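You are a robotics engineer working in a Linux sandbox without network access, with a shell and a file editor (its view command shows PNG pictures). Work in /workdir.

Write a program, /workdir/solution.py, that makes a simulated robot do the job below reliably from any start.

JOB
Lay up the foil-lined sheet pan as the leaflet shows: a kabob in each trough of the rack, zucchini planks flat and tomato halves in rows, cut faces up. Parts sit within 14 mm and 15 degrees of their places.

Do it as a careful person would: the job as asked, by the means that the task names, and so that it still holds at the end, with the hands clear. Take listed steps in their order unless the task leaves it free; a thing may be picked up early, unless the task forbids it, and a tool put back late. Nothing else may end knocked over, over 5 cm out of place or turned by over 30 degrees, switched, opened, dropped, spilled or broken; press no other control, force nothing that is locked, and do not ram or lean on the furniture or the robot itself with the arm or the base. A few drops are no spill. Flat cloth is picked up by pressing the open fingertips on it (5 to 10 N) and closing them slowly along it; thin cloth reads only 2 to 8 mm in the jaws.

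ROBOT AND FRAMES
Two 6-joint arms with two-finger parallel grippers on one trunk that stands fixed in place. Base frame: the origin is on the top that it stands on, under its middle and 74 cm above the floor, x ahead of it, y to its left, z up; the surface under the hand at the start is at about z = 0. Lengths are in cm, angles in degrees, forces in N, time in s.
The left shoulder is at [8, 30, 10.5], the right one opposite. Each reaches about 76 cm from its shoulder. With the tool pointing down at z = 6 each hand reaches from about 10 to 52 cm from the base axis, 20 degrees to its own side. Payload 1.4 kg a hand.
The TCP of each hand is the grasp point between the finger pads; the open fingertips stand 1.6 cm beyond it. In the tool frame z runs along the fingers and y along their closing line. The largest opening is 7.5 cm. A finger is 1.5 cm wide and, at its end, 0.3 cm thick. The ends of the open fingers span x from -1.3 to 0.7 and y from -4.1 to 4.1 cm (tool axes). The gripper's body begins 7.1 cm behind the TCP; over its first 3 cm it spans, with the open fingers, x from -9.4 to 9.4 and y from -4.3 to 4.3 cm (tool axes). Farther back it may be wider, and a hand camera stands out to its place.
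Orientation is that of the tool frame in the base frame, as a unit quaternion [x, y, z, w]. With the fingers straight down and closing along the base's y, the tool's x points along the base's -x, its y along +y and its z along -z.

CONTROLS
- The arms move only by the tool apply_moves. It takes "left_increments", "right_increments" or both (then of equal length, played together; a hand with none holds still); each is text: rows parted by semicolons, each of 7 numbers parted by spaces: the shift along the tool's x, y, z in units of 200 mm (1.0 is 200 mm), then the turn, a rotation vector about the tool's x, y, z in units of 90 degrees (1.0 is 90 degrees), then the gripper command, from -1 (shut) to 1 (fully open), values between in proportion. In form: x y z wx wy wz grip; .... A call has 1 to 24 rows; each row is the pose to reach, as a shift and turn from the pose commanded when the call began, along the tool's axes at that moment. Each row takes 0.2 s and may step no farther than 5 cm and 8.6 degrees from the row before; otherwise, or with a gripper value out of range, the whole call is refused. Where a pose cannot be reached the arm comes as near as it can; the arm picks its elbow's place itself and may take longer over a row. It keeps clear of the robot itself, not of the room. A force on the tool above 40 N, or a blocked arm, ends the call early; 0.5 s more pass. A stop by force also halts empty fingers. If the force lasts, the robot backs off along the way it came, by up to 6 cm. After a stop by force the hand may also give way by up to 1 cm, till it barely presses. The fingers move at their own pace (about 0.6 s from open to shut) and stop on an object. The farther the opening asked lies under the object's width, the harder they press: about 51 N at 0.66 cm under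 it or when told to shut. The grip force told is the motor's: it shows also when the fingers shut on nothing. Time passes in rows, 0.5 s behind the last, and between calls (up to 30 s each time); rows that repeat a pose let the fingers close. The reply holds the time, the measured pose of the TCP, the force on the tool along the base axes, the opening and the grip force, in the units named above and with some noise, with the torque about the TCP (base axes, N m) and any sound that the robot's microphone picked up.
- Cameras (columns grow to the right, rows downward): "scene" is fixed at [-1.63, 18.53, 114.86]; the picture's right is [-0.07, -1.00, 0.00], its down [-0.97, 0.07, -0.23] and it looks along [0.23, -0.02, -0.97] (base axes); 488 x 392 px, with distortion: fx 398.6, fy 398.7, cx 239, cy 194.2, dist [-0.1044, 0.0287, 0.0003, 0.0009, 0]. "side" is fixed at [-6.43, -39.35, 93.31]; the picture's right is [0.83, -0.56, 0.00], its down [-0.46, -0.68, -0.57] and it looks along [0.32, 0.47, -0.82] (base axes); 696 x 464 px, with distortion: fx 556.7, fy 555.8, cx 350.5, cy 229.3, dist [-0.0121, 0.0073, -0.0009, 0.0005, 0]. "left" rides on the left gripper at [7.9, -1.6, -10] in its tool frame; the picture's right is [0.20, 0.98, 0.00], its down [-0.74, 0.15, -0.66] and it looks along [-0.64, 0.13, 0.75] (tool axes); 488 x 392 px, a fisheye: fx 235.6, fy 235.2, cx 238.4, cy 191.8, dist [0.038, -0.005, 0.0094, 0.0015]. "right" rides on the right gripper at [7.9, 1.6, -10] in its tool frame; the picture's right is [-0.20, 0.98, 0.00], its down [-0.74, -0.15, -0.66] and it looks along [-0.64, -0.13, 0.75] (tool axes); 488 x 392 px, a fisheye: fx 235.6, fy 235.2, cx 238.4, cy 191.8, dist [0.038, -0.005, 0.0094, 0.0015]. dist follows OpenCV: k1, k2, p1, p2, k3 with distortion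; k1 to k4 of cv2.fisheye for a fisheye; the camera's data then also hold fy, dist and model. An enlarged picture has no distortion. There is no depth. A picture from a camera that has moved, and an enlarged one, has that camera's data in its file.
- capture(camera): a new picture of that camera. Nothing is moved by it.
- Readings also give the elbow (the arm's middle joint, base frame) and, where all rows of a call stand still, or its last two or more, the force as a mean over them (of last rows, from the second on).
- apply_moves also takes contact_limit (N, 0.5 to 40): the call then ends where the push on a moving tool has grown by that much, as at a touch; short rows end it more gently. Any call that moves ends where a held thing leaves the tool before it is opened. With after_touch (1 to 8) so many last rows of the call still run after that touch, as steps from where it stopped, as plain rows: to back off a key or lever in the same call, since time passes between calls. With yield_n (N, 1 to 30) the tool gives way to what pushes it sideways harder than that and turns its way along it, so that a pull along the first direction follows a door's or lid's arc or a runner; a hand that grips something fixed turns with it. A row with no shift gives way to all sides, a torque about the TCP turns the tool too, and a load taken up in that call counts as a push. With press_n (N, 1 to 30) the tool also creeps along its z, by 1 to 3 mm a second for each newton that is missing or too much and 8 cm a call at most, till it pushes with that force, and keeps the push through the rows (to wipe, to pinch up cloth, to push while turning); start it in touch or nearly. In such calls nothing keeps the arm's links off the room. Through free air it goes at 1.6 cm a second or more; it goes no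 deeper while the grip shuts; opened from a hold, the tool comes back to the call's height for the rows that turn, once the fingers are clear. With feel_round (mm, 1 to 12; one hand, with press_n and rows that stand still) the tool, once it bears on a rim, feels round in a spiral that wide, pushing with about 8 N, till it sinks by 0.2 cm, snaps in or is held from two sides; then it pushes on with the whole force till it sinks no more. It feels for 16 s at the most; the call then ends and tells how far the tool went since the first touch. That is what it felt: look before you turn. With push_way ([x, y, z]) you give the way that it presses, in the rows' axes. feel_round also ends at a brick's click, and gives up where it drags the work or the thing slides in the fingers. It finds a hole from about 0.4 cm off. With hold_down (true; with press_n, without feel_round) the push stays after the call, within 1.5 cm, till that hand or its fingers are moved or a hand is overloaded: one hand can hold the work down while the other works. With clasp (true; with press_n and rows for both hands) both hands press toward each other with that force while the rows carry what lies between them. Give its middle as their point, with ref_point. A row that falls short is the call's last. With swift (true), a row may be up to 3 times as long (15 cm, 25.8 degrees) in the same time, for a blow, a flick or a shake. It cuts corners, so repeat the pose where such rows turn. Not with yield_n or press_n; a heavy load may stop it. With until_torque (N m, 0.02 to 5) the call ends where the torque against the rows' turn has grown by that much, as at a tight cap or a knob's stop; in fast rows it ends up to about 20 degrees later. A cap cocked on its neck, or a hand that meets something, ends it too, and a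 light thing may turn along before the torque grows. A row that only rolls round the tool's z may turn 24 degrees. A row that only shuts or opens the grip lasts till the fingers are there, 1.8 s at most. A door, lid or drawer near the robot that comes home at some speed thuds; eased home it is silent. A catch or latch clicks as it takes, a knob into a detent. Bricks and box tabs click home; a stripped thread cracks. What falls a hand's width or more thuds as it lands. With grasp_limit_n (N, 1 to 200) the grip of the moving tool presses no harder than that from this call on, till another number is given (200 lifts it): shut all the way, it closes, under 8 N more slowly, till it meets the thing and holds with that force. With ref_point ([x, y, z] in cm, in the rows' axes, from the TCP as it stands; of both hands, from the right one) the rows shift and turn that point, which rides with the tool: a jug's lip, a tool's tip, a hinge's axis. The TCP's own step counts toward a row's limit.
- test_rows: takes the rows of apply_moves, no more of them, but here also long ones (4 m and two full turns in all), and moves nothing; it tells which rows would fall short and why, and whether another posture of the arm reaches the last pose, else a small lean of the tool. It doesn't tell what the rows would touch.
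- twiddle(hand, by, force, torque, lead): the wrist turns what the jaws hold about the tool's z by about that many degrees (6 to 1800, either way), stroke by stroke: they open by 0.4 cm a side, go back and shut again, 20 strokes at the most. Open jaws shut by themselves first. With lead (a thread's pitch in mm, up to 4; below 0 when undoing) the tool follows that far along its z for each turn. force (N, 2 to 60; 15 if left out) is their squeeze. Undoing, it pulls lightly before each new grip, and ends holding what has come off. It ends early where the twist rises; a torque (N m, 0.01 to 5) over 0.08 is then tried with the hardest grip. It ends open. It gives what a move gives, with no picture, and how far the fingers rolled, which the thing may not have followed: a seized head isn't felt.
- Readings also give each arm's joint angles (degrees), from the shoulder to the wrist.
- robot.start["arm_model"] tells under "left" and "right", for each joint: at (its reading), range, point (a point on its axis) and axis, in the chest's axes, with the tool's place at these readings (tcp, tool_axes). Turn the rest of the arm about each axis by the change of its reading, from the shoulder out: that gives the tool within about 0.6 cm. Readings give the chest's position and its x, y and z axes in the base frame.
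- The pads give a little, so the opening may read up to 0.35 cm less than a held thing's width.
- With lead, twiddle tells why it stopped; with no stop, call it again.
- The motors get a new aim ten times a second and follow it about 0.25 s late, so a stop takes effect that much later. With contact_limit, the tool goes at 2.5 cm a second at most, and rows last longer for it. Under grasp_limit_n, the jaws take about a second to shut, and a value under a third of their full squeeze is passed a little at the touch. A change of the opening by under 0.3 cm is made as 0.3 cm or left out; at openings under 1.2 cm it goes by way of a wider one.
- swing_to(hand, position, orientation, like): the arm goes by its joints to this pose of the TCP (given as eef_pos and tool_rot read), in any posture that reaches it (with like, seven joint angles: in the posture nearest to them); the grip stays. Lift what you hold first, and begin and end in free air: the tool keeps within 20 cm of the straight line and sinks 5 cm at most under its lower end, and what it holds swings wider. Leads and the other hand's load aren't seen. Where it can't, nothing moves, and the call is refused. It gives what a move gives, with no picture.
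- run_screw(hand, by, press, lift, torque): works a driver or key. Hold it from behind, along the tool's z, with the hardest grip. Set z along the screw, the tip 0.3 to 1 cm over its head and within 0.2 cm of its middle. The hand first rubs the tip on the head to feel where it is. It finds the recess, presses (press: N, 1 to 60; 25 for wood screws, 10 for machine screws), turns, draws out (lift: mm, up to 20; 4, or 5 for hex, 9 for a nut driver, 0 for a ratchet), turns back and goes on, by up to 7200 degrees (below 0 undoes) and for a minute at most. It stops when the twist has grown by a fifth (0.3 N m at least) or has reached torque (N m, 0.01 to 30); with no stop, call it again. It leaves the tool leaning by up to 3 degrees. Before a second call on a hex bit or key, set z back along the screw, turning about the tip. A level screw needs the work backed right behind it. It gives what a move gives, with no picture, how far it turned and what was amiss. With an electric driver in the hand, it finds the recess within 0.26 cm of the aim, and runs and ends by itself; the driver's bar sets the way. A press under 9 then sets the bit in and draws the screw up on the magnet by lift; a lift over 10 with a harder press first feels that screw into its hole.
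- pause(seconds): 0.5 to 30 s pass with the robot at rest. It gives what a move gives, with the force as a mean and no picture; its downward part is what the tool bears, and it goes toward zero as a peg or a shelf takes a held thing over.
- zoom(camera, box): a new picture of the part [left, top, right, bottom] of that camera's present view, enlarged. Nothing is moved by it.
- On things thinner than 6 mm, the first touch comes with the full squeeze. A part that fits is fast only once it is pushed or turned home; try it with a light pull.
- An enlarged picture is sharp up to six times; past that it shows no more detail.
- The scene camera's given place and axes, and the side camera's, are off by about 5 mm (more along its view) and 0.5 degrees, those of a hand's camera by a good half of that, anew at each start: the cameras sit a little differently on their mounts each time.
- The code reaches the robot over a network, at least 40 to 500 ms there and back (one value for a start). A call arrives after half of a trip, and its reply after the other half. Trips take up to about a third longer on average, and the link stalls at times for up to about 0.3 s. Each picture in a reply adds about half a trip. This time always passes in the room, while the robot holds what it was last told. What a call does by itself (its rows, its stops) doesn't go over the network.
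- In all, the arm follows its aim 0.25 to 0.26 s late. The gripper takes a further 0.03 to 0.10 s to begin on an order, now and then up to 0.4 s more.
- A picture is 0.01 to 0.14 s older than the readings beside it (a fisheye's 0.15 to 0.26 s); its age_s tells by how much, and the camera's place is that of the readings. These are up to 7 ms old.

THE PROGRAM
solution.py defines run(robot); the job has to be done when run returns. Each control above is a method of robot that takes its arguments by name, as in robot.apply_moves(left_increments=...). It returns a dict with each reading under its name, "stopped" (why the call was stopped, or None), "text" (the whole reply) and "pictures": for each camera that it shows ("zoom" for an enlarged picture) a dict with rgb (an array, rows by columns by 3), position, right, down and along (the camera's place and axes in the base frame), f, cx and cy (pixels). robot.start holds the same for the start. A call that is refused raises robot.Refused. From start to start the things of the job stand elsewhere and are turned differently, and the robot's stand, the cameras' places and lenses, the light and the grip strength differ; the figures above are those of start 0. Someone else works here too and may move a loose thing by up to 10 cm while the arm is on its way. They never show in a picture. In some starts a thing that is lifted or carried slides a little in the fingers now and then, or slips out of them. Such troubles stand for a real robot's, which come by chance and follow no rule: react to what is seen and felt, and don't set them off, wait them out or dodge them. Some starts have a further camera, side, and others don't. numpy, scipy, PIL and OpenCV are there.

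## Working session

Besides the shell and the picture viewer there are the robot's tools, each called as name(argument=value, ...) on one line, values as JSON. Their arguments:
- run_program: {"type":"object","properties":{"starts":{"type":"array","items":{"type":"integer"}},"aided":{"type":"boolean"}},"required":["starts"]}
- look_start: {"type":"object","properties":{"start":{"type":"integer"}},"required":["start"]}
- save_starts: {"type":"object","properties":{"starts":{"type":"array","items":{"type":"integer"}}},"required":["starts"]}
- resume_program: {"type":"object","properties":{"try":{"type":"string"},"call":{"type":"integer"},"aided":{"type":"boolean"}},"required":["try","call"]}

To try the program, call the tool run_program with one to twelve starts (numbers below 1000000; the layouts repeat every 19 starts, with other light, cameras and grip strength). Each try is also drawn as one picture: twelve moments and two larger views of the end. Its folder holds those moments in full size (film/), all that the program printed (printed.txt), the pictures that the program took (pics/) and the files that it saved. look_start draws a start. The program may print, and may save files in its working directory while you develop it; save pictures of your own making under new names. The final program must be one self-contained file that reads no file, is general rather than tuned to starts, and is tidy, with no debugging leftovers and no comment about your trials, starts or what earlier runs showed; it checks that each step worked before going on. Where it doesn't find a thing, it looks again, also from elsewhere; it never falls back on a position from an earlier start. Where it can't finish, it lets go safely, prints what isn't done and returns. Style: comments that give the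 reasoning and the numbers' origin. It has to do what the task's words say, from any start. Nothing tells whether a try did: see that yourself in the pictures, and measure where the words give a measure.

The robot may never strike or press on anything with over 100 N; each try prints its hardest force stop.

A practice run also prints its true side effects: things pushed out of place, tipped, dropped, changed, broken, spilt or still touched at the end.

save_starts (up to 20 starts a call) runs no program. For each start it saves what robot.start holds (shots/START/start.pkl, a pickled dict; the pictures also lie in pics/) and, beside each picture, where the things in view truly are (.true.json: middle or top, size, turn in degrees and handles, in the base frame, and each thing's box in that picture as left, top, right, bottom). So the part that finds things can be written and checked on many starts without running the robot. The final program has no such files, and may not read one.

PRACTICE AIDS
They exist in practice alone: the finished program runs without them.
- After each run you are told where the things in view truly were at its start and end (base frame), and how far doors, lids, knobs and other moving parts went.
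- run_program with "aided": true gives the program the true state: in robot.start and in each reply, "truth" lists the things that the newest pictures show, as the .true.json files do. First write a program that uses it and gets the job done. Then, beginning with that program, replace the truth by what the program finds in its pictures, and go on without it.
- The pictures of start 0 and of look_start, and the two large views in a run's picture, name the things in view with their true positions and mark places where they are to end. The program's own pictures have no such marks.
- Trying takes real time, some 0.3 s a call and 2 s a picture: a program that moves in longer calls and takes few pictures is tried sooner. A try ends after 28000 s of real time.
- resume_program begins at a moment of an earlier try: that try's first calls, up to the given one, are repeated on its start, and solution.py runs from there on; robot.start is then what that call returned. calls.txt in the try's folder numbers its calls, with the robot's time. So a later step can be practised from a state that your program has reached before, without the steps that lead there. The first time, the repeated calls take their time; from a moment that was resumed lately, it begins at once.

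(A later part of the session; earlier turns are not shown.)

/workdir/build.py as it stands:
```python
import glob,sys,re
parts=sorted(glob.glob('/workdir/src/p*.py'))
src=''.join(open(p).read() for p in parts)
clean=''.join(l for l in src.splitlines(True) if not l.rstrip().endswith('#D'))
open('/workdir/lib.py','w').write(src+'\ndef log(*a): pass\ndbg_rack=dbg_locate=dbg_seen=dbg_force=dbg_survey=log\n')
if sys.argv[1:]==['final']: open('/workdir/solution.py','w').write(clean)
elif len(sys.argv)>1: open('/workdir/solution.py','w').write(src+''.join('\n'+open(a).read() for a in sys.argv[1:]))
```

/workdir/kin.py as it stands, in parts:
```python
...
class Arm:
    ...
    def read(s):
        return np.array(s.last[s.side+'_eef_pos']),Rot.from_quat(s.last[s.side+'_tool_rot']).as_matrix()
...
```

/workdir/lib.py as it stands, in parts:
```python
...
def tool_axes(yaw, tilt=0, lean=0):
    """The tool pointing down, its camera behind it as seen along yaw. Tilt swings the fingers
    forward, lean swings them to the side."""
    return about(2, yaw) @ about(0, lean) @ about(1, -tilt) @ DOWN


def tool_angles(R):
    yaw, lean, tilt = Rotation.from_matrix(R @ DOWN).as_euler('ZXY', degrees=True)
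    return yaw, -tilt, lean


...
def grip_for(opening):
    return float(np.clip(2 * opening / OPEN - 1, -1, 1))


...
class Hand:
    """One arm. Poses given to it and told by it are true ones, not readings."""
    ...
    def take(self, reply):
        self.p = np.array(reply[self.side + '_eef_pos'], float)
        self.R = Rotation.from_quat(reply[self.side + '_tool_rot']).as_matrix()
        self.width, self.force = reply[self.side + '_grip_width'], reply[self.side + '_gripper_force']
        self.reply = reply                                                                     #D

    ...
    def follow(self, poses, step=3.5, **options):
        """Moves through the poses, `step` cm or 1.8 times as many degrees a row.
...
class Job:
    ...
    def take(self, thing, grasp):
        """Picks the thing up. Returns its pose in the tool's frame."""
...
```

```bash
cd /workdir && cat > k4.py <<'EOF'
import collections,random
def bulk(robot,variants,N,side='right',seed=2):
    out=open('log.txt','w');T=[0];rng=np.random.default_rng(seed)
    h=Hand(robot,side);p0,R0=h.p.copy(),h.R.copy();c0=p0+.6*R0[:,2];y0,t0,l0=tool_angles(R0)
    def j(w,rows=1,**k):
        r=robot.apply_moves(**{side+'_increments':'; '.join('0 0 0 0 0 0 %.5f'%(2*w/7.5-1) for i in range(rows))},**k)
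        h.take(r);h.grip=grip_for(w);return r
    def W(r): return r[side+'_grip_width']
    def F(r): return r[side+'_gripper_force']
    def s(r): return '%d'%round(100*W(r))+('/%.0f'%F(r) if F(r)>.6 else '')+('!' if r['stopped'] else '')
    robot.pause(seconds=.7);dent=0;res={v:[] for v in variants}
    for rep in range(N):
        for v in variants:
            j(7.5)
            R=tool_axes(y0+rng.uniform(-15,15),t0+rng.uniform(-8,8),l0+rng.uniform(-3,3));p=c0-.6*R[:,2]+rng.uniform(-1,1,3)*[.2,.2,.12]
            h.grip=grip_for(6.6)
            try: h.follow([(p,R)],2)
            except Stopped: pass
            seq=[]
            for w in v:
                asked=w-dent if w>0 else h.width+w
                seq.append(j(asked))
            c=seq[-1];e=j(asked,3)
            t=','.join(s(a) for a in seq[-2:])+('>'+s(e) if abs(W(e)-W(c))>.045 or abs(F(e)-F(c))>1.5 or e['stopped'] else '')
            if F(e)<.5 and W(e)<4.54-dent:
                dent+=.47;t+=' DENT%d'%rep
            res[v].append(t)
            if dent>.9: break
        if dent>.9: break
    for v in variants: print(v,len(res[v]),' '.join('%s:%d'%a for a in collections.Counter(res[v]).most_common()),file=out,flush=True)
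    j(7.5)
EOF
cat > k5.py <<'EOF'
def run(robot): bulk(robot,[(5.1,4.78,-.21),(5.1,4.78,-.17),(5.2,4.88,-.18)],60)
EOF
python3 build.py k4.py k5.py
```

```text
(no output)
```

resume_program(try="036_start17", call=396)

```text
start 17: the program ran to its end; ended at 2294 s after 1082 calls; force stops 0; side effects: pan tomato broken; picture: runs/043_start17/film.png
truly, at the start (base frame, cm): foil-lined sheet pan middle [27.8, -2.9, 1.2], turned -4.0 degrees; kabob rack middle [20.1, 28.8, 1.7], turned 0.0 degrees; shaped beef kabob middle [34.4, 36.9, 1.9], turned 2.0 degrees; zucchini plank middle [22.8, -47.6, 0.9], turned -169.0 degrees; shaped beef kabob middle [33.8, 31.5, 1.9], turned -2.0 degrees; zucchini plank middle [26.1, -28.4, 1.3], turned -93.0 degrees; shaped beef kabob middle [25.8, 46.0, 1.5], turned -155.0 degrees; zucchini plank middle [32.7, -29.2, 1.3], turned -88.0 degrees; shaped beef kabob middle [33.9, 20.7, 1.9], turned -2.0 degrees; zucchini plank middle [39.3, -28.4, 1.3], turned -95.0 degrees; tomato half middle [-2.1, -16.3, 1.2], turned -170.0 degrees; tomato half middle [52.8, -31.3, 1.2], turned -137.0 degrees; tomato half middle [40.4, -47.2, 1.2], turned -157.0 degrees; vegetable platter middle [29.4, -33.5, 0.6], turned -90.0 degrees; meat platter middle [26.9, 28.8, 0.6], turned -90.0 degrees; leaflet middle [54.7, 1.7, 13.3], turned -86.0 degrees
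truly, at the end (base frame, cm): foil-lined sheet pan middle [27.8, -2.9, 1.2], turned -4.0 degrees; kabob rack middle [29.1, 5.6, 1.7], turned -95.0 degrees; shaped beef kabob middle [26.7, 5.7, 2.9], turned -95.0 degrees; zucchini plank middle [20.7, -5.9, 1.3], turned -94.0 degrees; shaped beef kabob middle [31.5, 5.5, 2.8], turned -95.0 degrees; zucchini plank middle [30.3, -6.7, 1.3], turned -94.0 degrees; shaped beef kabob middle [22.0, 6.1, 2.9], turned 85.0 degrees; zucchini plank middle [35.3, -7.3, 1.3], turned -93.0 degrees; shaped beef kabob middle [36.4, 4.9, 2.9], turned -95.0 degrees; zucchini plank middle [25.4, -6.4, 1.3], turned -95.0 degrees; tomato half middle [-2.1, -16.3, 1.2], turned -170.0 degrees; tomato half middle [54.1, -31.2, 1.2], turned -132.0 degrees; tomato half middle [40.4, -47.2, 1.2], turned -157.0 degrees; vegetable platter middle [29.4, -33.4, 0.6], turned -90.0 degrees; leaflet middle [54.7, 1.7, 13.3], turned -86.0 degrees; meat platter middle [26.9, 28.8, 0.6], turned -90.0 degrees
```

```bash
cd /workdir && cat runs/043_start17/log.txt
```

```text
(5.1, 4.78, -0.21) 60 429,403/2:19 481,455/2:17 429,403/1:6 481,451/2:5 481,451/1:3 477,451/3:2 481,455/3:2 481,455/1:2 429,403:2 481,451:1 481,451 DENT32:1
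(5.1, 4.78, -0.17) 60 481,481:32 429,403/1:14 429,403/2:11 429!,429:1 429,403/3>403/1:1 429,400/1:1
(5.2, 4.88, -0.18) 60 440,440:27 488,462/1:17 488,462/2:8 488,462:6 488,488:1 437,411/1:1
```

```bash
cd /workdir && python3 - <<'EOF'
s=open('k4.py').read()
s=s.replace("            j(7.5)\n            R=","            if rng.random()<.7: j(h.width+.7)\n            j(7.5)\n            R=")
s=s.replace("y0+rng.uniform(-15,15),t0+rng.uniform(-8,8),l0+rng.uniform(-3,3)","y0+rng.uniform(-8,8),t0+rng.uniform(-6,6),l0+rng.uniform(-3,3)")
s=s.replace("c=seq[-1];e=j(asked,3)","c=seq[-1];e=j(asked,2)")
s=s.replace("if dent>.9: break","if dent>.4: break")
open('k4.py','w').write(s)
EOF
cat > k5.py <<'EOF'
def run(robot): bulk(robot,[(5.1,4.78,4.62),(5.1,4.78,4.56)],130,seed=3)
EOF
python3 build.py k4.py k5.py
```

```text
(no output)
```

resume_program(try="036_start17", call=396)

```text
start 17: the program ran to its end; ended at 1509 s after 564 calls; force stops 0; side effects: none; picture: runs/044_start17/film.png
truly, at the start (base frame, cm): foil-lined sheet pan middle [27.8, -2.9, 1.2], turned -4.0 degrees; kabob rack middle [20.1, 28.8, 1.7], turned 0.0 degrees; shaped beef kabob middle [34.4, 36.9, 1.9], turned 2.0 degrees; zucchini plank middle [22.8, -47.6, 0.9], turned -169.0 degrees; shaped beef kabob middle [33.8, 31.5, 1.9], turned -2.0 degrees; zucchini plank middle [26.1, -28.4, 1.3], turned -93.0 degrees; shaped beef kabob middle [25.8, 46.0, 1.5], turned -155.0 degrees; zucchini plank middle [32.7, -29.2, 1.3], turned -88.0 degrees; shaped beef kabob middle [33.9, 20.7, 1.9], turned -2.0 degrees; zucchini plank middle [39.3, -28.4, 1.3], turned -95.0 degrees; tomato half middle [-2.1, -16.3, 1.2], turned -170.0 degrees; tomato half middle [52.8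, -31.3, 1.2], turned -137.0 degrees; tomato half middle [40.4, -47.2, 1.2], turned -157.0 degrees; vegetable platter middle [29.4, -33.5, 0.6], turned -90.0 degrees; meat platter middle [26.9, 28.8, 0.6], turned -90.0 degrees; leaflet middle [54.7, 1.7, 13.3], turned -86.0 degrees
truly, at the end (base frame, cm): foil-lined sheet pan middle [27.8, -2.9, 1.2], turned -4.0 degrees; kabob rack middle [29.1, 5.6, 1.7], turned -95.0 degrees; shaped beef kabob middle [26.7, 5.7, 2.9], turned -95.0 degrees; zucchini plank middle [20.7, -5.9, 1.3], turned -94.0 degrees; shaped beef kabob middle [31.5, 5.5, 2.8], turned -95.0 degrees; zucchini plank middle [30.3, -6.7, 1.3], turned -94.0 degrees; shaped beef kabob middle [22.0, 6.1, 2.9], turned 85.0 degrees; zucchini plank middle [35.3, -7.3, 1.3], turned -93.0 degrees; shaped beef kabob middle [36.4, 4.9, 2.9], turned -95.0 degrees; zucchini plank middle [25.4, -6.4, 1.3], turned -95.0 degrees; tomato half middle [-2.1, -16.3, 1.2], turned -170.0 degrees; tomato half middle [54.8, -31.1, 1.2], turned -149.0 degrees; tomato half middle [40.4, -47.2, 1.2], turned -157.0 degrees; vegetable platter middle [29.4, -33.4, 0.6], turned -90.0 degrees; leaflet middle [54.7, 1.7, 13.3], turned -86.0 degrees; meat platter middle [26.9, 28.8, 0.6], turned -90.0 degrees
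```

```bash
cd /workdir && ls && wc -l src/*.py && tail -80 runs/044_start17/log.txt | cut -c1-200
```

```text
a1.py
a2.py
a3.py
a4.py
a5.py
a6.py
a7.py
b1.py
b2.py
b3.py
build.py
c1.py
c10.py
c11.py
c2.py
c3.py
c4.py
c5.py
c6.py
c7.py
c8.py
c9.py
cam.py
d1.py
d2.py
d3.py
dev.py
e1.py
e2.py
ev.py
g1.py
g2.py
g3.py
g4.py
g5.py
g6.py
g7.py
g8.py
k1.py
k2.py
k3.py
k4.py
k5.py
kin.py
lib.py
mont.py
o1.txt
o2.txt
p1.py
p2.py
p3.py
p4.py
p5.py
p6.py
pandata.pkl
pics
poses.pkl
q1.py
q2.py
q3.py
rackviews.pkl
reachX.pkl
rect_leaf.py
runs
shim.py
shots
solution.py
src
st.sh
start0
sub.py
t1.py
t2.py
t3.py
truth.py
v
vis.py
   63 src/p0_base.py
  108 src/p1_things.py
  187 src/p2_view.py
  243 src/p3_survey.py
  268 src/p4_arm.py
  294 src/p5_plan.py
  373 src/p6_job.py
 1536 total
(5.1, 4.78, 4.62) 42 481,481:25 481,455/2:6 481,455/3:3 474,474:2 477,451/3:1 481,451/1:1 481,459/5>455/2:1 477,440/5>462/1:1 481,481>455/2:1 481,451 DENT41:1
(5.1, 4.78, 4.56) 41 481,455/2!:13 481,455/3!:7 481,451/2:6 481,455/2:5 481,451/2!:3 477,451/3:2 481,455/3:2 481,451/3:1 477,451/3!:1 481,451/1:1
```

```bash
cd /workdir && cat src/p4*.py src/p5*.py
```

```text
# ---------------------------------------------------------------- the arms

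# Measures of an arm, from robot.start["arm_model"]: the foot's axis, the links from the shoulder
# out, the TCP's offset from the roll axis, and the elbow's reading when the arm is straight.
FOOT_AXIS = {'left': np.array([6., 30., 10.5]), 'right': np.array([6., -30., 10.5])}
SHOULDER, UPPER, FORE, WRIST, HAND, TCP_OFFSET, STRAIGHT = 2., 26.4, 25.22, 7.39, 16.65, 4.39, 13.77
DOWN = np.diag([-1., 1., -1.])
OPEN, TIP = 7.5, 1.6


def tool_axes(yaw, tilt=0, lean=0):
    """The tool pointing down, its camera behind it as seen along yaw. Tilt swings the fingers
    forward, lean swings them to the side."""
    return about(2, yaw) @ about(0, lean) @ about(1, -tilt) @ DOWN


def tool_angles(R):
    yaw, lean, tilt = Rotation.from_matrix(R @ DOWN).as_euler('ZXY', degrees=True)
    return yaw, -tilt, lean


def posture(side, p, R):
    """For a tool pose: the six joint angles, and a point on each joint's axis with its direction.

    A pose that is too far away gives the straight arm.
    """
    wrist = p - HAND * R[:, 2] - TCP_OFFSET * R[:, 0]
    x, y, z = wrist - FOOT_AXIS[side]
    azimuth = heading((x, y))
    plane = about(2, azimuth)
    local = plane.T @ R
    pitch = np.arctan2(local[0, 2], local[2, 2]) % (2 * np.pi)
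    r, h = np.hypot(x, y) - SHOULDER - WRIST * np.sin(pitch), z - WRIST * np.cos(pitch)
    bend = np.arccos(np.clip((r * r + h * h - UPPER ** 2 - FORE ** 2) / (2 * UPPER * FORE), -1, 1))
    lift = np.arctan2(r, h) - np.arctan2(FORE * np.sin(bend), UPPER + FORE * np.cos(bend))
    level = np.array([np.cos(pitch), 0, -np.sin(pitch)])
    roll = np.arctan2(level @ local[:, 1], level @ local[:, 0])
    angles = np.degrees([lift, bend, pitch - lift - bend, np.arcsin(np.clip(local[1, 2], -1, 1)), roll])
    a = np.array([np.pi / 2, lift, lift + bend, pitch - np.pi / 2])
    links = np.c_[np.sin(a), np.zeros(4), np.cos(a)] @ plane.T
    points = FOOT_AXIS[side] + np.cumsum(links[:3] * [[SHOULDER], [UPPER], [FORE]], 0)
    return (np.r_[azimuth, angles + [0, STRAIGHT, -STRAIGHT, 0, 0]],
            np.vstack([FOOT_AXIS[side], points, wrist, wrist]),
            np.array([UP, plane[:, 1], plane[:, 1], plane[:, 1], links[3], R[:, 2]]))


# The joints' ranges less about 4 degrees; the elbow also keeps from straightening.
JOINT_LOW, JOINT_HIGH = np.array([-144, -80, 21, -85, -82, -114]), np.array([144, 112, 168, 85, 82, 114])


def error_basis(side, p, R):
    """How the tool's true pose departs from its reading, per unit of each likely cause.

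    The causes: an offset at each joint, a sag at four of them in step with the hand's weight, a
    shift of the camera on its mount, and a shift and turn of the scene camera's frame.
    """
    _, points, axes = posture(side, p, R)
    joints = np.c_[np.cross(axes, p - points), axes]
    weight = (np.cross(p - 12 * R[:, 2] - 4 * R[:, 0] - points, -UP) * axes).sum(1) / 30
    frame = np.c_[np.cross(np.eye(3), p - [35, 0, 0]), np.eye(3)]
    return np.vstack([joints, (joints * weight[:, None])[1:5], np.c_[R.T, np.zeros((3, 3))], np.eye(6)[:3], frame]).T


CAUSE_SIZES = np.r_[np.radians([1, 1, 1, 2, 2, 2, .7, .7, .7, .7]), .3, .3, .3, .8, .8, .3, np.radians([.3, .3, .5])]
UNEXPLAINED = spread(.17, .6)       # what those causes leave over from one posture to the next


def grip_for(opening):
    return float(np.clip(2 * opening / OPEN - 1, -1, 1))


def finger_points(opening):
    """Points on both fingers (tool axes). Each level: z, x from and to, thickness."""
    levels = ((1.6, -.2, .7, .33), (.8, -.9, .7, .46), (0, -1.6, .7, .6), (-1.1, -2.4, .7, .85),
              (-2.5, -3.1, .7, 1.4), (-3.9, -3.7, .8, 1.9), (-5.3, -4.8, .9, 2.5))
    return np.array([[x, s * (opening / 2 + y), z] for z, low, high, thick in levels
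                     for x in np.linspace(low, high, 4) for y in (0, thick) for s in (1, -1)])


# The gripper's body, its camera and the wrist's motors (tool axes).
BODY = np.vstack([grid((-9.4, -7, -4.4, -2, .7), (-4.4, -2.2, 0, 2.2, 4.4), (-6.6, -10)),
                  grid((3.5, 6.5, 9.4), (-3.4, 0, 3.4), (-8.3, -12)),
                  grid((-8.4, -4.4, -.4), (-4, 0, 4), (-14, -18))])


class Stopped(Exception):
    """A move ended early: the hand met something, or lost what it held."""


class Hand:
    """One arm. Poses given to it and told by it are true ones, not readings."""

    def __init__(self, robot, side):
        self.robot, self.side = robot, side
        self.grip = 1.
        self.take(robot.start)
        self.information, self.evidence = np.diag(CAUSE_SIZES ** -2), np.zeros(len(CAUSE_SIZES))
        self.causes = np.zeros(len(CAUSE_SIZES))
        self.last_look = self.p, self.R, np.zeros(6)
        self.finger_shifts = []

    def take(self, reply):
        self.p = np.array(reply[self.side + '_eef_pos'], float)
        self.R = Rotation.from_quat(reply[self.side + '_tool_rot']).as_matrix()
        self.width, self.force = reply[self.side + '_grip_width'], reply[self.side + '_gripper_force']
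        self.reply = reply                                                                     #D

    def error(self, p, R):
        """True pose less reading. Near the last look, what that look left unexplained counts too."""
        seen_p, seen_R, rest = self.last_look
        near = np.exp(-(norm(p - seen_p) / 15) ** 2 - ((R - seen_R) ** 2).sum() / .8)
        return error_basis(self.side, p, R) @ self.causes + near * rest

    def finger_shift(self):
        """Where the fingers are from where the camera's given mount would have them."""
        return np.median(self.finger_shifts, 0) if self.finger_shifts else np.zeros(3)

    def pose(self):
        error = self.error(self.p, self.R)
        R = turn(error[3:]) @ self.R
        return self.p + error[:3] + R @ self.finger_shift(), R

    def reading_for(self, p, R, rounds=2):
        p = p - R @ self.finger_shift()
        read_p, read_R = p, R
        for _ in range(rounds):
            error = self.error(read_p, read_R)
            read_p, read_R = p - error[:3], turn(-error[3:]) @ R
        return read_p, read_R

    def strain(self, p, R):
        """A cost for coming near the joints' limits; infinite if the pose is out of reach."""
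        angles = posture(self.side, *self.reading_for(p, R, 1))[0]
        room = np.minimum(angles - JOINT_LOW, JOINT_HIGH - angles)
        return np.inf if room.min() < 0 else (np.maximum(1 - room / [10, 10, 25, 6, 10, 10], 0) ** 2).sum()

    def station(self, azimuth, radius, z, yaw=0):
        """An upright pose by its place round the arm's foot; angles count outwards."""
        sign = 1 if self.side == 'left' else -1
        return (np.r_[FOOT_AXIS[self.side][:2] + radius * about(2, sign * azimuth)[:2, 0], z],
                tool_axes(sign * (azimuth + yaw)))

    def rows(self, readings, grip):
        rows, swing = [], np.zeros(3)
        for p, R in readings:
            short = turn_vector(self.R.T @ R)
            long = short * (1 - 2 * np.pi / (norm(short) + 1e-9))       # the same turn, the other way round
            swing = min(short, long, key=lambda way: norm(way - swing))
            rows.append((*((p - self.p) @ self.R / 20), *(swing / (np.pi / 2)), grip))
        return {self.side + '_increments': '; '.join(' '.join(f'{value:.5f}' for value in row) for row in rows)}

    def would_reach(self, poses, opening):
        """Whether the robot, which keeps a margin from itself, would go through all the poses."""
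        try:
            reply = self.robot.test_rows(**self.rows([self.reading_for(*pose) for pose in poses], grip_for(opening)))
        except self.robot.Refused:
            return False
        return not any('short' in key for key in reply)

    def send(self, readings, **options):
        try:
            reply = self.robot.apply_moves(**self.rows(readings, self.grip), **options)
        except self.robot.Refused as refusal:
            raise Stopped(f'a move was refused ({refusal})') from refusal
        self.take(reply)
        if reply['stopped']:
            raise Stopped(str(reply['stopped']).split('): ', 1)[-1].split(';')[0])

    def follow(self, poses, step=3.5, **options):
        """Moves through the poses, `step` cm or 1.8 times as many degrees a row.

        Rows count from the last command, which the soft arm misses by a little. Counting them
        from the reading instead carries that miss over, so that it cancels.
        """
        goals = [self.reading_for(p, R) for p, R in poses]
        while goals:
            readings, (p, R) = [], (self.p, self.R)
            while goals and len(readings) < 23:
                shift, swing = goals[0][0] - p, turn_vector(R.T @ goals[0][1])
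                count = np.ceil(max(norm(shift) / step, np.degrees(norm(swing)) / (1.8 * step), 1e-6))
                p, R = p + shift / count, R @ turn(swing / count)
                readings.append((p, R))
                if count == 1:
                    goals.pop(0)
            self.send(readings + readings[-1:], **options)

    def arrive(self, p, R, within, step=3.5, **options):
        """Moves straight to the pose, and again while the joints' friction leaves it short."""
        for _ in range(3):
            self.follow([(p, R)], step, **options)
            if norm(self.pose()[0] - p) < within:
                return
        if norm(self.pose()[0] - p) > .6:
            raise Stopped('the arm cannot get there')

    def jaws(self, opening, limit=200):
        """Sets the opening and the most force, and waits for the fingers, which at times start late."""
        self.grip = grip_for(opening)
        with contextlib.suppress(Stopped):              # a soft thing that gives way may be told as lost
            self.send([(self.p, self.R)], grasp_limit_n=limit)
        if abs(self.width - opening) > .15:
            self.take(self.robot.pause(seconds=.6))

    def creep(self, width):
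        """Closes on a soft thing of about that width, with 2 to 6 N.

        A force limit is passed too far at the touch for that, and jaws that stall above the asked
        opening press on hard. So they go by their least step: 0.21 cm is made as 0.3, which
        leaves them just under what is asked and adds about 4 N on a tomato.
        """
        self.jaws(width + .3)
        self.jaws(width - .02)
        for _ in range(4):
            if self.force < 1.6:
                self.jaws(self.width - .21)

    def holds(self):
        """Whether the jaws press on something; empty, they read under 0.6 N."""
        for _ in range(2):
            if self.force > .9:
                return True
            self.take(self.robot.pause(seconds=.5))
        return self.force > .9

    def picture(self):
        """The hand camera's view in the tool's own frame, with the gripper masked out."""
        view = View(self.robot.capture(camera=self.side)['pictures'][self.side])
        view = view.placed((view.P - self.p) @ self.R, self.R.T @ view.R)
        if self.grip == 1 and len(self.finger_shifts) < 9:
            self.finger_shifts.append(best_fit(view, [Thing('fingers', np.zeros(3), np.eye(3))],
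                                               np.zeros(3), spread(.3, .2), 4)[0][:3])
        fingers = finger_points(self.width) + self.finger_shift()
        rows, columns = np.indices(view.free.shape)
        hidden = (view.paint(fingers[::2]) | view.paint(fingers[1::2])
                  | view.paint(grid((.8, -5), np.linspace(-5, 5, 5), (-5.6, -13)))
                  | (np.hypot(rows - view.c[1], columns - view.c[0]) > 272))       # the lens's dark corners
        view.free = 1 - cv2.dilate(hidden, np.ones((3, 3), np.uint8)).astype(np.float32)
        return view

    def in_room(self, view):
        """A view from picture(), placed where the camera is believed to be."""
        p, R = self.pose()
        return view.placed(p + R @ (view.P - self.finger_shift()), R @ view.R)

    def locate(self, view, things):
        """Corrects the hand's pose by where it sees the things, and learns from the correction."""
        basis = error_basis(self.side, self.p, self.R)
        cov = basis @ np.linalg.solve(self.information, basis.T) + UNEXPLAINED
        self.last_look = self.p, self.R, np.zeros(6)
        expected, p = basis @ self.causes, self.pose()[0]
        view = self.in_room(view)
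        near = [thing for thing in things if norm(thing.p - view.P) < 48 and thing.kind != 'leaflet'
                and view.support(thing)[1] > .08]
        if not near:
            return False
        motion, seen, score = best_fit(view, near, p, cov, 12 if cov[:3, :3].trace() > .5 else 4)
        dbg_locate(self, view, near, motion, p, score, cov)                                    #D
        if score < 4:                                   # about a dozen outline points that agree
            return False
        # Things that seem moved one way mean a hand that is off the other way.
        blur = np.linalg.inv(np.eye(6) + seen @ UNEXPLAINED)
        self.information += basis.T @ blur @ seen @ basis
        self.evidence += basis.T @ blur @ (seen @ expected - (seen + np.linalg.inv(cov)) @ motion)
        self.causes = np.linalg.solve(self.information, self.evidence)
        self.last_look = self.p, self.R, expected - motion - basis @ self.causes
        return True


# ---------------------------------------------------------------- planning

class Relief:
    """How high everything on the counter stands, for keeping the hand clear of it."""

    def __init__(self, things, towel):
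        self.chart = chart = Chart(.2)
        points = chart.points(0)
        z = floor_at(things, points)
        for thing in things:
            if thing.kind == 'leaflet':
                x, y, _ = np.moveaxis(thing.local(points), -1, 0)
                z[(x > 0) & (np.abs(y) < 21)] = np.minimum(x * 1.75 + .5, 27)[(x > 0) & (np.abs(y) < 21)]
                z[x > 20.5] = 99                        # it stands with its back to the wall
            elif thing.kind == 'rack':
                x, y, _ = np.moveaxis(thing.local(points), -1, 0)
                inside = (np.abs(x) < 6.2) & (np.abs(y) < 9.4)
                z[inside & (np.abs(y[..., None] - ROWS).min(-1) < 1.65)] = thing.p[2] + RIM_Z
                z[inside & (np.abs(x) > 5.9)] = thing.p[2] + 1.3
        for thing in things:
            if thing.kind in FOOD:
                area = chart.paint(thing.hull())
                z[area] = np.maximum(z[area], thing.hull()[:, 2].max())
        cloth = np.zeros(chart.shape, np.uint8)
        cloth[tuple(chart.index(towel).T)] = 1
        cloth = cv2.dilate(cloth, chart.disc(.8))       # the crumpled towel is 4 cm high, less at its hem
        z = np.maximum(z, cloth * np.minimum(1.5 + 1.5 * chart.cell * cv2.distanceTransform(cloth, cv2.DIST_L2, 3), 4.5))
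        # The robot's own base plates, feet and mast, and the wall to its right (63 cm away or more).
        for foot in FOOT_AXIS.values():
            z[(np.abs(points[..., :2] - foot[:2]) < (4.5, 10.5)).all(-1)] = 3
            z[norm(points[..., :2] - foot[:2]) < 5.5] = 15
        z[norm(points) < 5] = 40
        z[points[..., 1] < min([-62] + [thing.p[1] - 13 for thing in things if thing.kind in FOOD])] = 99
        self.heights = {margin: cv2.dilate(z.astype(np.float32), chart.disc(margin)) for margin in (.2, .5, 1.3)}

    def room(self, points, margin):
        """How far each point is above all that lies within the margin of it."""
        return points[:, 2] - self.heights[margin][tuple(self.chart.index(points).T)]

    def body_room(self, side, p, R, margin=1.3):
        elbow, forearm, wrist = posture(side, p, R)[1][2:5]
        links = np.array([(elbow + forearm) / 2, forearm, wrist])[:, None] + ring(4, -3)[::4]
        return self.room(np.vstack([BODY @ R.T + p, links.reshape(-1, 3)]), margin)


def overlap(a, b, margin):
    """Whether two things come within the margin of each other, seen from above."""
    grown = (a.hull()[:, None] + ring(margin, 0)[::3]).reshape(-1, 3)
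    outlines = [cv2.convexHull(points[:, :2].astype(np.float32)) for points in (grown, b.hull())]
    return cv2.intersectConvexConvex(*outlines)[0] > 0


def crowding(things, spot, margin):
    """The parts that lie on or near the spot; the rack that bears it does not count."""
    return [thing for thing in things if thing.kind in STEPS and overlap(spot, thing, margin)
            and not (thing.kind == 'rack' and spot.p[2] > thing.p[2] + .6)]


# Per kind: the width between the pads, the height above the middle at which they bear (the widest
# part), how far the fingertips may reach past that (best first), and the gaps to try beside it.
GRIPS = {'rack': (3.5, RIM_Z, (1., .7, .45), (.38,)),
         'kabob': (3.1, 0., (.9, .6, .3), (1., .6, .3)),
         'plank': (3.7, .6, (1., .75, .5), (1., .6, .3)),
         'tomato': (4.8, .8, (1.2, .9, .6), (.9, .6, .3))}
TILTS = (0, -10, 10, 18, -20, 25, -30, 31, 36, 40, 44, 47)
LEANS = {'rack': (0,), 'kabob': (0, -8, 8, -15, 15, -22, 22, -28, 28, -33, 33),
         'plank': (0, -7, 7, -14, 14, -20, 20), 'tomato': (0, -7, 7, -13, 13)}
LIFT = 1.5
HOVER = 3.5         # the fingertips then clear any food that lies on the counter or a platter

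# What must be the same where a thing is taken and where it is put down: the tool's tilt and lean,
# where it holds the thing (along and across, from its middle) and how deep the fingers reach.
Style = collections.namedtuple('Style', 'tilt lean along across depth')
# A hand's pose round a thing. With a skew, the closing jaws turn the thing by that angle.
Grasp = collections.namedtuple('Grasp', 'cost hand style p R opening skew')
Plan = collections.namedtuple('Plan', 'cost thing take put place')


def back(R, height):
    """The shift backwards along the fingers that raises the tool by that height."""
    return R[:, 2] * height / R[2, 2]


def grasps(hand, thing, relief, release=False, styles=None, stretch=False):
    """The cheapest grasp of each style for taking the thing, or for letting it go there.

    Upright is best; tilting and leaning the tool lengthens the reach. A kabob is round, so it may
    be put down with another lean than it was taken with; a tomato may be taken from any side.
    With stretch, a long thing may also be taken askew or near one end, and a tomato with a lean.
    """
    kind = thing.kind
    width, level, depths, gaps = GRIPS[kind]
    yaws = range(0, 360, 12) if kind == 'tomato' else (thing.yaw, thing.yaw + 180)
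    holds = grid((0, -2.5, 2.5), ROWS[1:3]).tolist() if kind == 'rack' else [(0, 0)]        # its inner troughs
    leans, skews = LEANS[kind] if stretch or styles or kind != 'tomato' else (0,), (0,)
    if stretch and kind in ('kabob', 'plank'):
        holds, skews = [(x, 0) for x in (0, -1.5, 1.5, -2.8, 2.8)], (0, -18, 18, -32, 32)
    if styles is not None:
        holds = {(style.along, style.across) for style in styles}
    best = {}
    if norm(thing.p - FOOT_AXIS[hand.side]) > 73:
        return best
    for yaw, tilt, lean, hold, skew in itertools.product(yaws, TILTS, leans, holds, skews):
        choices = [Style(tilt, 0 if kind == 'kabob' else lean, *hold, depth) for depth in depths]
        choices = [style for style in choices if styles is None or style in styles]
        if not choices:
            continue
        R = tool_axes(yaw + skew, tilt, lean)
        centre = thing.p + thing.R @ about(2, yaw - thing.yaw) @ [*hold, level] - .1 * R[:, 0]
        # An empty hand comes and goes along its fingers; a load goes straight up and down.
        p = centre - (TIP - depths[0]) * R[:, 2]
        base = hand.strain(p, R)
        if (base == np.inf or hand.strain(p + (HOVER + 1 if release else LIFT) * UP, R) == np.inf
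                or hand.strain(p + back(R, HOVER + 1), R) == np.inf):
            continue
        base += (tilt / 30) ** 2 + (lean / (14 if kind == 'kabob' else 9)) ** 2 + (skew / 20) ** 2 + abs(hold[0]) / 1.5
        # Askew, the thing is wider between the pads, and their own breadth (2.4) adds to that.
        span = (width + 2.4 * np.sin(np.radians(abs(skew)))) / np.cos(np.radians(skew))
        lowest = (finger_points(width) @ R[2]).reshape(-1, 2).min(0)
        for style in choices:
            p = centre - (TIP - style.depth) * R[:, 2]
            body = relief.body_room(hand.side, p, R, .5).min()
            # Leaning, the higher finger must still reach well below a flat thing's upper edge.
            if body < .4 or (kind != 'kabob' and p[2] + lowest.max() > centre[2] - .3):
                continue
            crowded = ramp(-relief.body_room(hand.side, p, R).min(), -1.5, 0)
            for gap in (.05,) if release else gaps:       # opening, a finger may brush a neighbour
                opening = min(span + 2 * gap, OPEN)
                points = finger_points(opening) @ R.T + p
                tight, roomy = relief.room(points, .2).min(), relief.room(points, .5).min()
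                cost = (base + 1.5 * (depths[0] - style.depth) + (0 if release else 1.5 * (gaps[0] - gap) ** 2)
                        + 2 * max(.35 - tight, 0) + .6 * ramp(-roomy, 0, .5) + crowded)
                if tight > .08 and (style not in best or cost < best[style].cost):
                    best[style] = Grasp(cost, hand, style, p, R, opening, skew)
    return best


def cheapest(by_style, count):
    return sorted(by_style, key=lambda style: by_style[style].cost)[:count]


def least_cost(options):
    return min((option.cost for option in options), default=np.inf)


def lifted(thing):
    """The thing as it is let go: just above its seat, so that it is never pressed on it."""
    return Thing(thing.kind, thing.p + (.3 if thing.kind == 'kabob' else .15) * UP, thing.R)


def release_pose(held, grasp, place, relief):
    """The planned pose for letting go, corrected for how the thing truly lies in the fingers."""
    hand, goal = grasp.hand, lifted(place)
    yaw = 0 if held.kind == 'tomato' else wrap(place.yaw - heading(grasp.R @ held.R[:, 0]), 180)
    level = about(2, yaw) @ grasp.R
    axes = level @ held.R
    # A slant of a few degrees is within the error of measuring it; a kabob's roll does not matter.
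    slant = np.cross(axes[:, 2], place.R[:, 2])
    if held.kind == 'kabob':
        slant = np.cross(axes[:, 0], place.R[:, 0]) * np.sign(axes[:, 0] @ place.R[:, 0])
    slant *= ramp(np.degrees(norm(slant)), *((1.5, 3) if held.kind == 'rack' else (4, 8)))
    for share in (1, .6, .3, 0):
        R = turn(share * slant) @ level
        p = goal.p - R @ held.p
        p[2] += goal.hull()[:, 2].min() - (held.hull() @ R.T + p)[:, 2].min()
        if (max(hand.strain(p, R), hand.strain(p + HOVER * UP, R)) < np.inf and relief.body_room(hand.side, p, R, .5).min() > .3
                and relief.room(finger_points(hand.width + .1) @ R.T + p, .2).min() > 0):
            break
    return p, R


def free_spots(things, relief, thing, near):
    """Places off the pan, on flat ground, where the thing would have room all round; nearest first."""
    spots = grid(np.arange(14, 54, 2.5), np.arange(-45, 60, 2.5))
    round_it = rounded(*(HULL[thing.kind][:, :2].max(0) + .4), 1, 0)
    round_it = np.vstack([(round_it + np.roll(round_it, 1, 0)) / 2, round_it]) * np.array([.3, .65, 1])[:, None, None]
    for xy in spots[np.argsort(norm(spots - near[:2]))]:
        for yaw in (0,) if thing.kind == 'tomato' else (90, 0, 45, 135):
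            spot = rest(things, thing.kind, xy, yaw)
            below = round_it.reshape(-1, 3) @ spot.R.T + spot.p - HALF_HEIGHT[thing.kind] * UP
            if (below[0, 2] < .45 and relief.room(below, 1.3).min() > -.05 and norm(spot.p - thing.p) > 3
                    and not any(pan.kind == 'pan' and overlap(spot, pan, .1) for pan in things)):
                yield spot


def plans(hands, things, relief, thing, place, suits=bool):
    """Ways to move the thing towards its place, best first.

    What no hand can take and put in one go, or only awkwardly, is first set down within easy
    reach of the hand that suits its place. With no place given, it is just put out of the way,
    on a spot that `suits`.
    """
    def pairs(takes, puts, target, extra=0):
        return [Plan(takes[style].cost + puts[style].cost + extra, thing, takes[style], puts[style], target)
                for style in takes if style in puts]

    for stretch in (False, True):
        takes = {hand: grasps(hand, thing, relief, stretch=stretch) for hand in hands}
        easiest = min(least_cost(takes[hand].values()) for hand in hands)
        if easiest < 3:
            break
    if easiest == np.inf:
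        return []
    found, near = [], thing.p
    if place is not None:
        puts = {hand: grasps(hand, lifted(place), relief, True) for hand in hands}
        found = [plan for hand in hands for plan in pairs(takes[hand], puts[hand], place)]
        finisher = min(hands, key=lambda hand: least_cost(puts[hand].values()))
        if not puts[finisher]:
            return []
        away = thing.p - FOOT_AXIS[finisher.side]
        near = FOOT_AXIS[finisher.side] + 28 * away / norm(away)
    if least_cost(found) > easiest + 2:
        relays = []
        for spot in itertools.islice(filter(suits, free_spots(things, relief, thing, near)), 200):
            onward = 0
            if place is not None:
                again = grasps(finisher, spot, relief, False, cheapest(puts[finisher], 3))
                onward = 1.2 + least_cost(pairs(again, puts[finisher], place))
            for hand in hands if onward < np.inf else ():
                there = grasps(hand, lifted(spot), relief, True, cheapest(takes[hand], 4))
                relays += pairs(takes[hand], there, spot, onward)
            if len(relays) > 30:
                break
        found += relays
    return sorted(found, key=lambda plan: plan.cost)


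def thinned(poses, count):
    """That many of the poses, evenly spread and ending with the last."""
    return [poses[k * (len(poses) - 1) // count] for k in range(1, count + 1)]


def route(hand, start, goal, relief, load, margin):
    """Poses from start to goal, as low as will keep `load` (points in tool axes) `margin` above all.

    The hand swings round its arm's foot, which keeps the wrist within its range. At each end it
    may first rise, draw in or out, or step aside, to get clear of the leaflet, a wall or the foot.
    """
    foot = FOOT_AXIS[hand.side]

    def polar(p, R):
        azimuth = heading(p - foot)
        yaw, tilt, lean = tool_angles(R)
        return np.array([azimuth, norm((p - foot)[:2]), p[2], wrap(yaw - azimuth), tilt, lean])

    def pose(azimuth, radius, z, yaw, tilt, lean):
        return np.r_[foot[:2] + radius * about(2, azimuth)[:2, 0], z], tool_axes(azimuth + yaw, tilt, lean)

    def room(p, R):
        return np.r_[relief.room(load @ R.T + p, 1.3) - margin, relief.body_room(hand.side, p, R) - 1]

    def leg(a, b, least=0, spared=0):
        change = np.abs(b - a)
        count = 1 + int(max(np.hypot(np.radians(change[0]) * max(a[1], b[1]), norm(change[1:3])) / 1.7,
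                            (abs(b[0] + b[3] - a[0] - a[3]) + norm(change[4:])) / 3.2))
        for k in sorted(range(1, count + 1), key=lambda k: k * .618 % 1):       # scattered, to fail early
            p, R = pose(*(a + (b - a) * k / count))
            if (room(p, R) < least).any() or (k > spared and hand.strain(p, R) == np.inf):
                return None
        return [pose(*(a + (b - a) * k / count)) for k in range(count + 1)]

    ends = [polar(*start), polar(*goal)]

    @functools.lru_cache(None)
    def way_out(which, rise, radius, aside):
        end = ends[which]
        radius = radius or end[1]
        # The tool may tilt less where it is drawn in or out, and the arm can rise only when it is.
        upright = min(radius / end[1], end[1] / radius) ** 2
        via = np.r_[end[0] + aside, radius, end[2] + rise, end[3], end[4:] * upright]
        if room(*pose(*via)).min() < 0:
            return None
        # Points that begin close to something may stay as close, but come no closer.
        least, raised = np.minimum(room(*pose(*end)), 0) - .05, end + [0, 0, rise, 0, 0, 0]
        poses = leg(end, via, least, 1)
        if not poses:
            up = leg(end, raised, least, 1)
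            onward = up and leg(raised, via, least)
            poses = onward and up + onward[1:]
        return poses and (via, poses)

    def effort(which, rise, radius, aside):
        return rise + (1 + abs(radius - ends[which][1]) / 8 if radius else 0) + abs(aside) / 5

    options = list(itertools.product((0, 1, 2, 3.5, 5, 8), (0, 46, 38, 30, 24, 19), (0, -15, 15)))
    for first, last in sorted(itertools.product(options, options), key=lambda two: effort(0, *two[0]) + effort(1, *two[1])):
        if way_out(0, *first) and way_out(1, *last):
            (a, out), (b, home) = way_out(0, *first), way_out(1, *last)
            middle = leg(a, b)
            if middle:
                return out[1:] + middle[1:] + home[-2:0:-1] + [goal]
    return None
```

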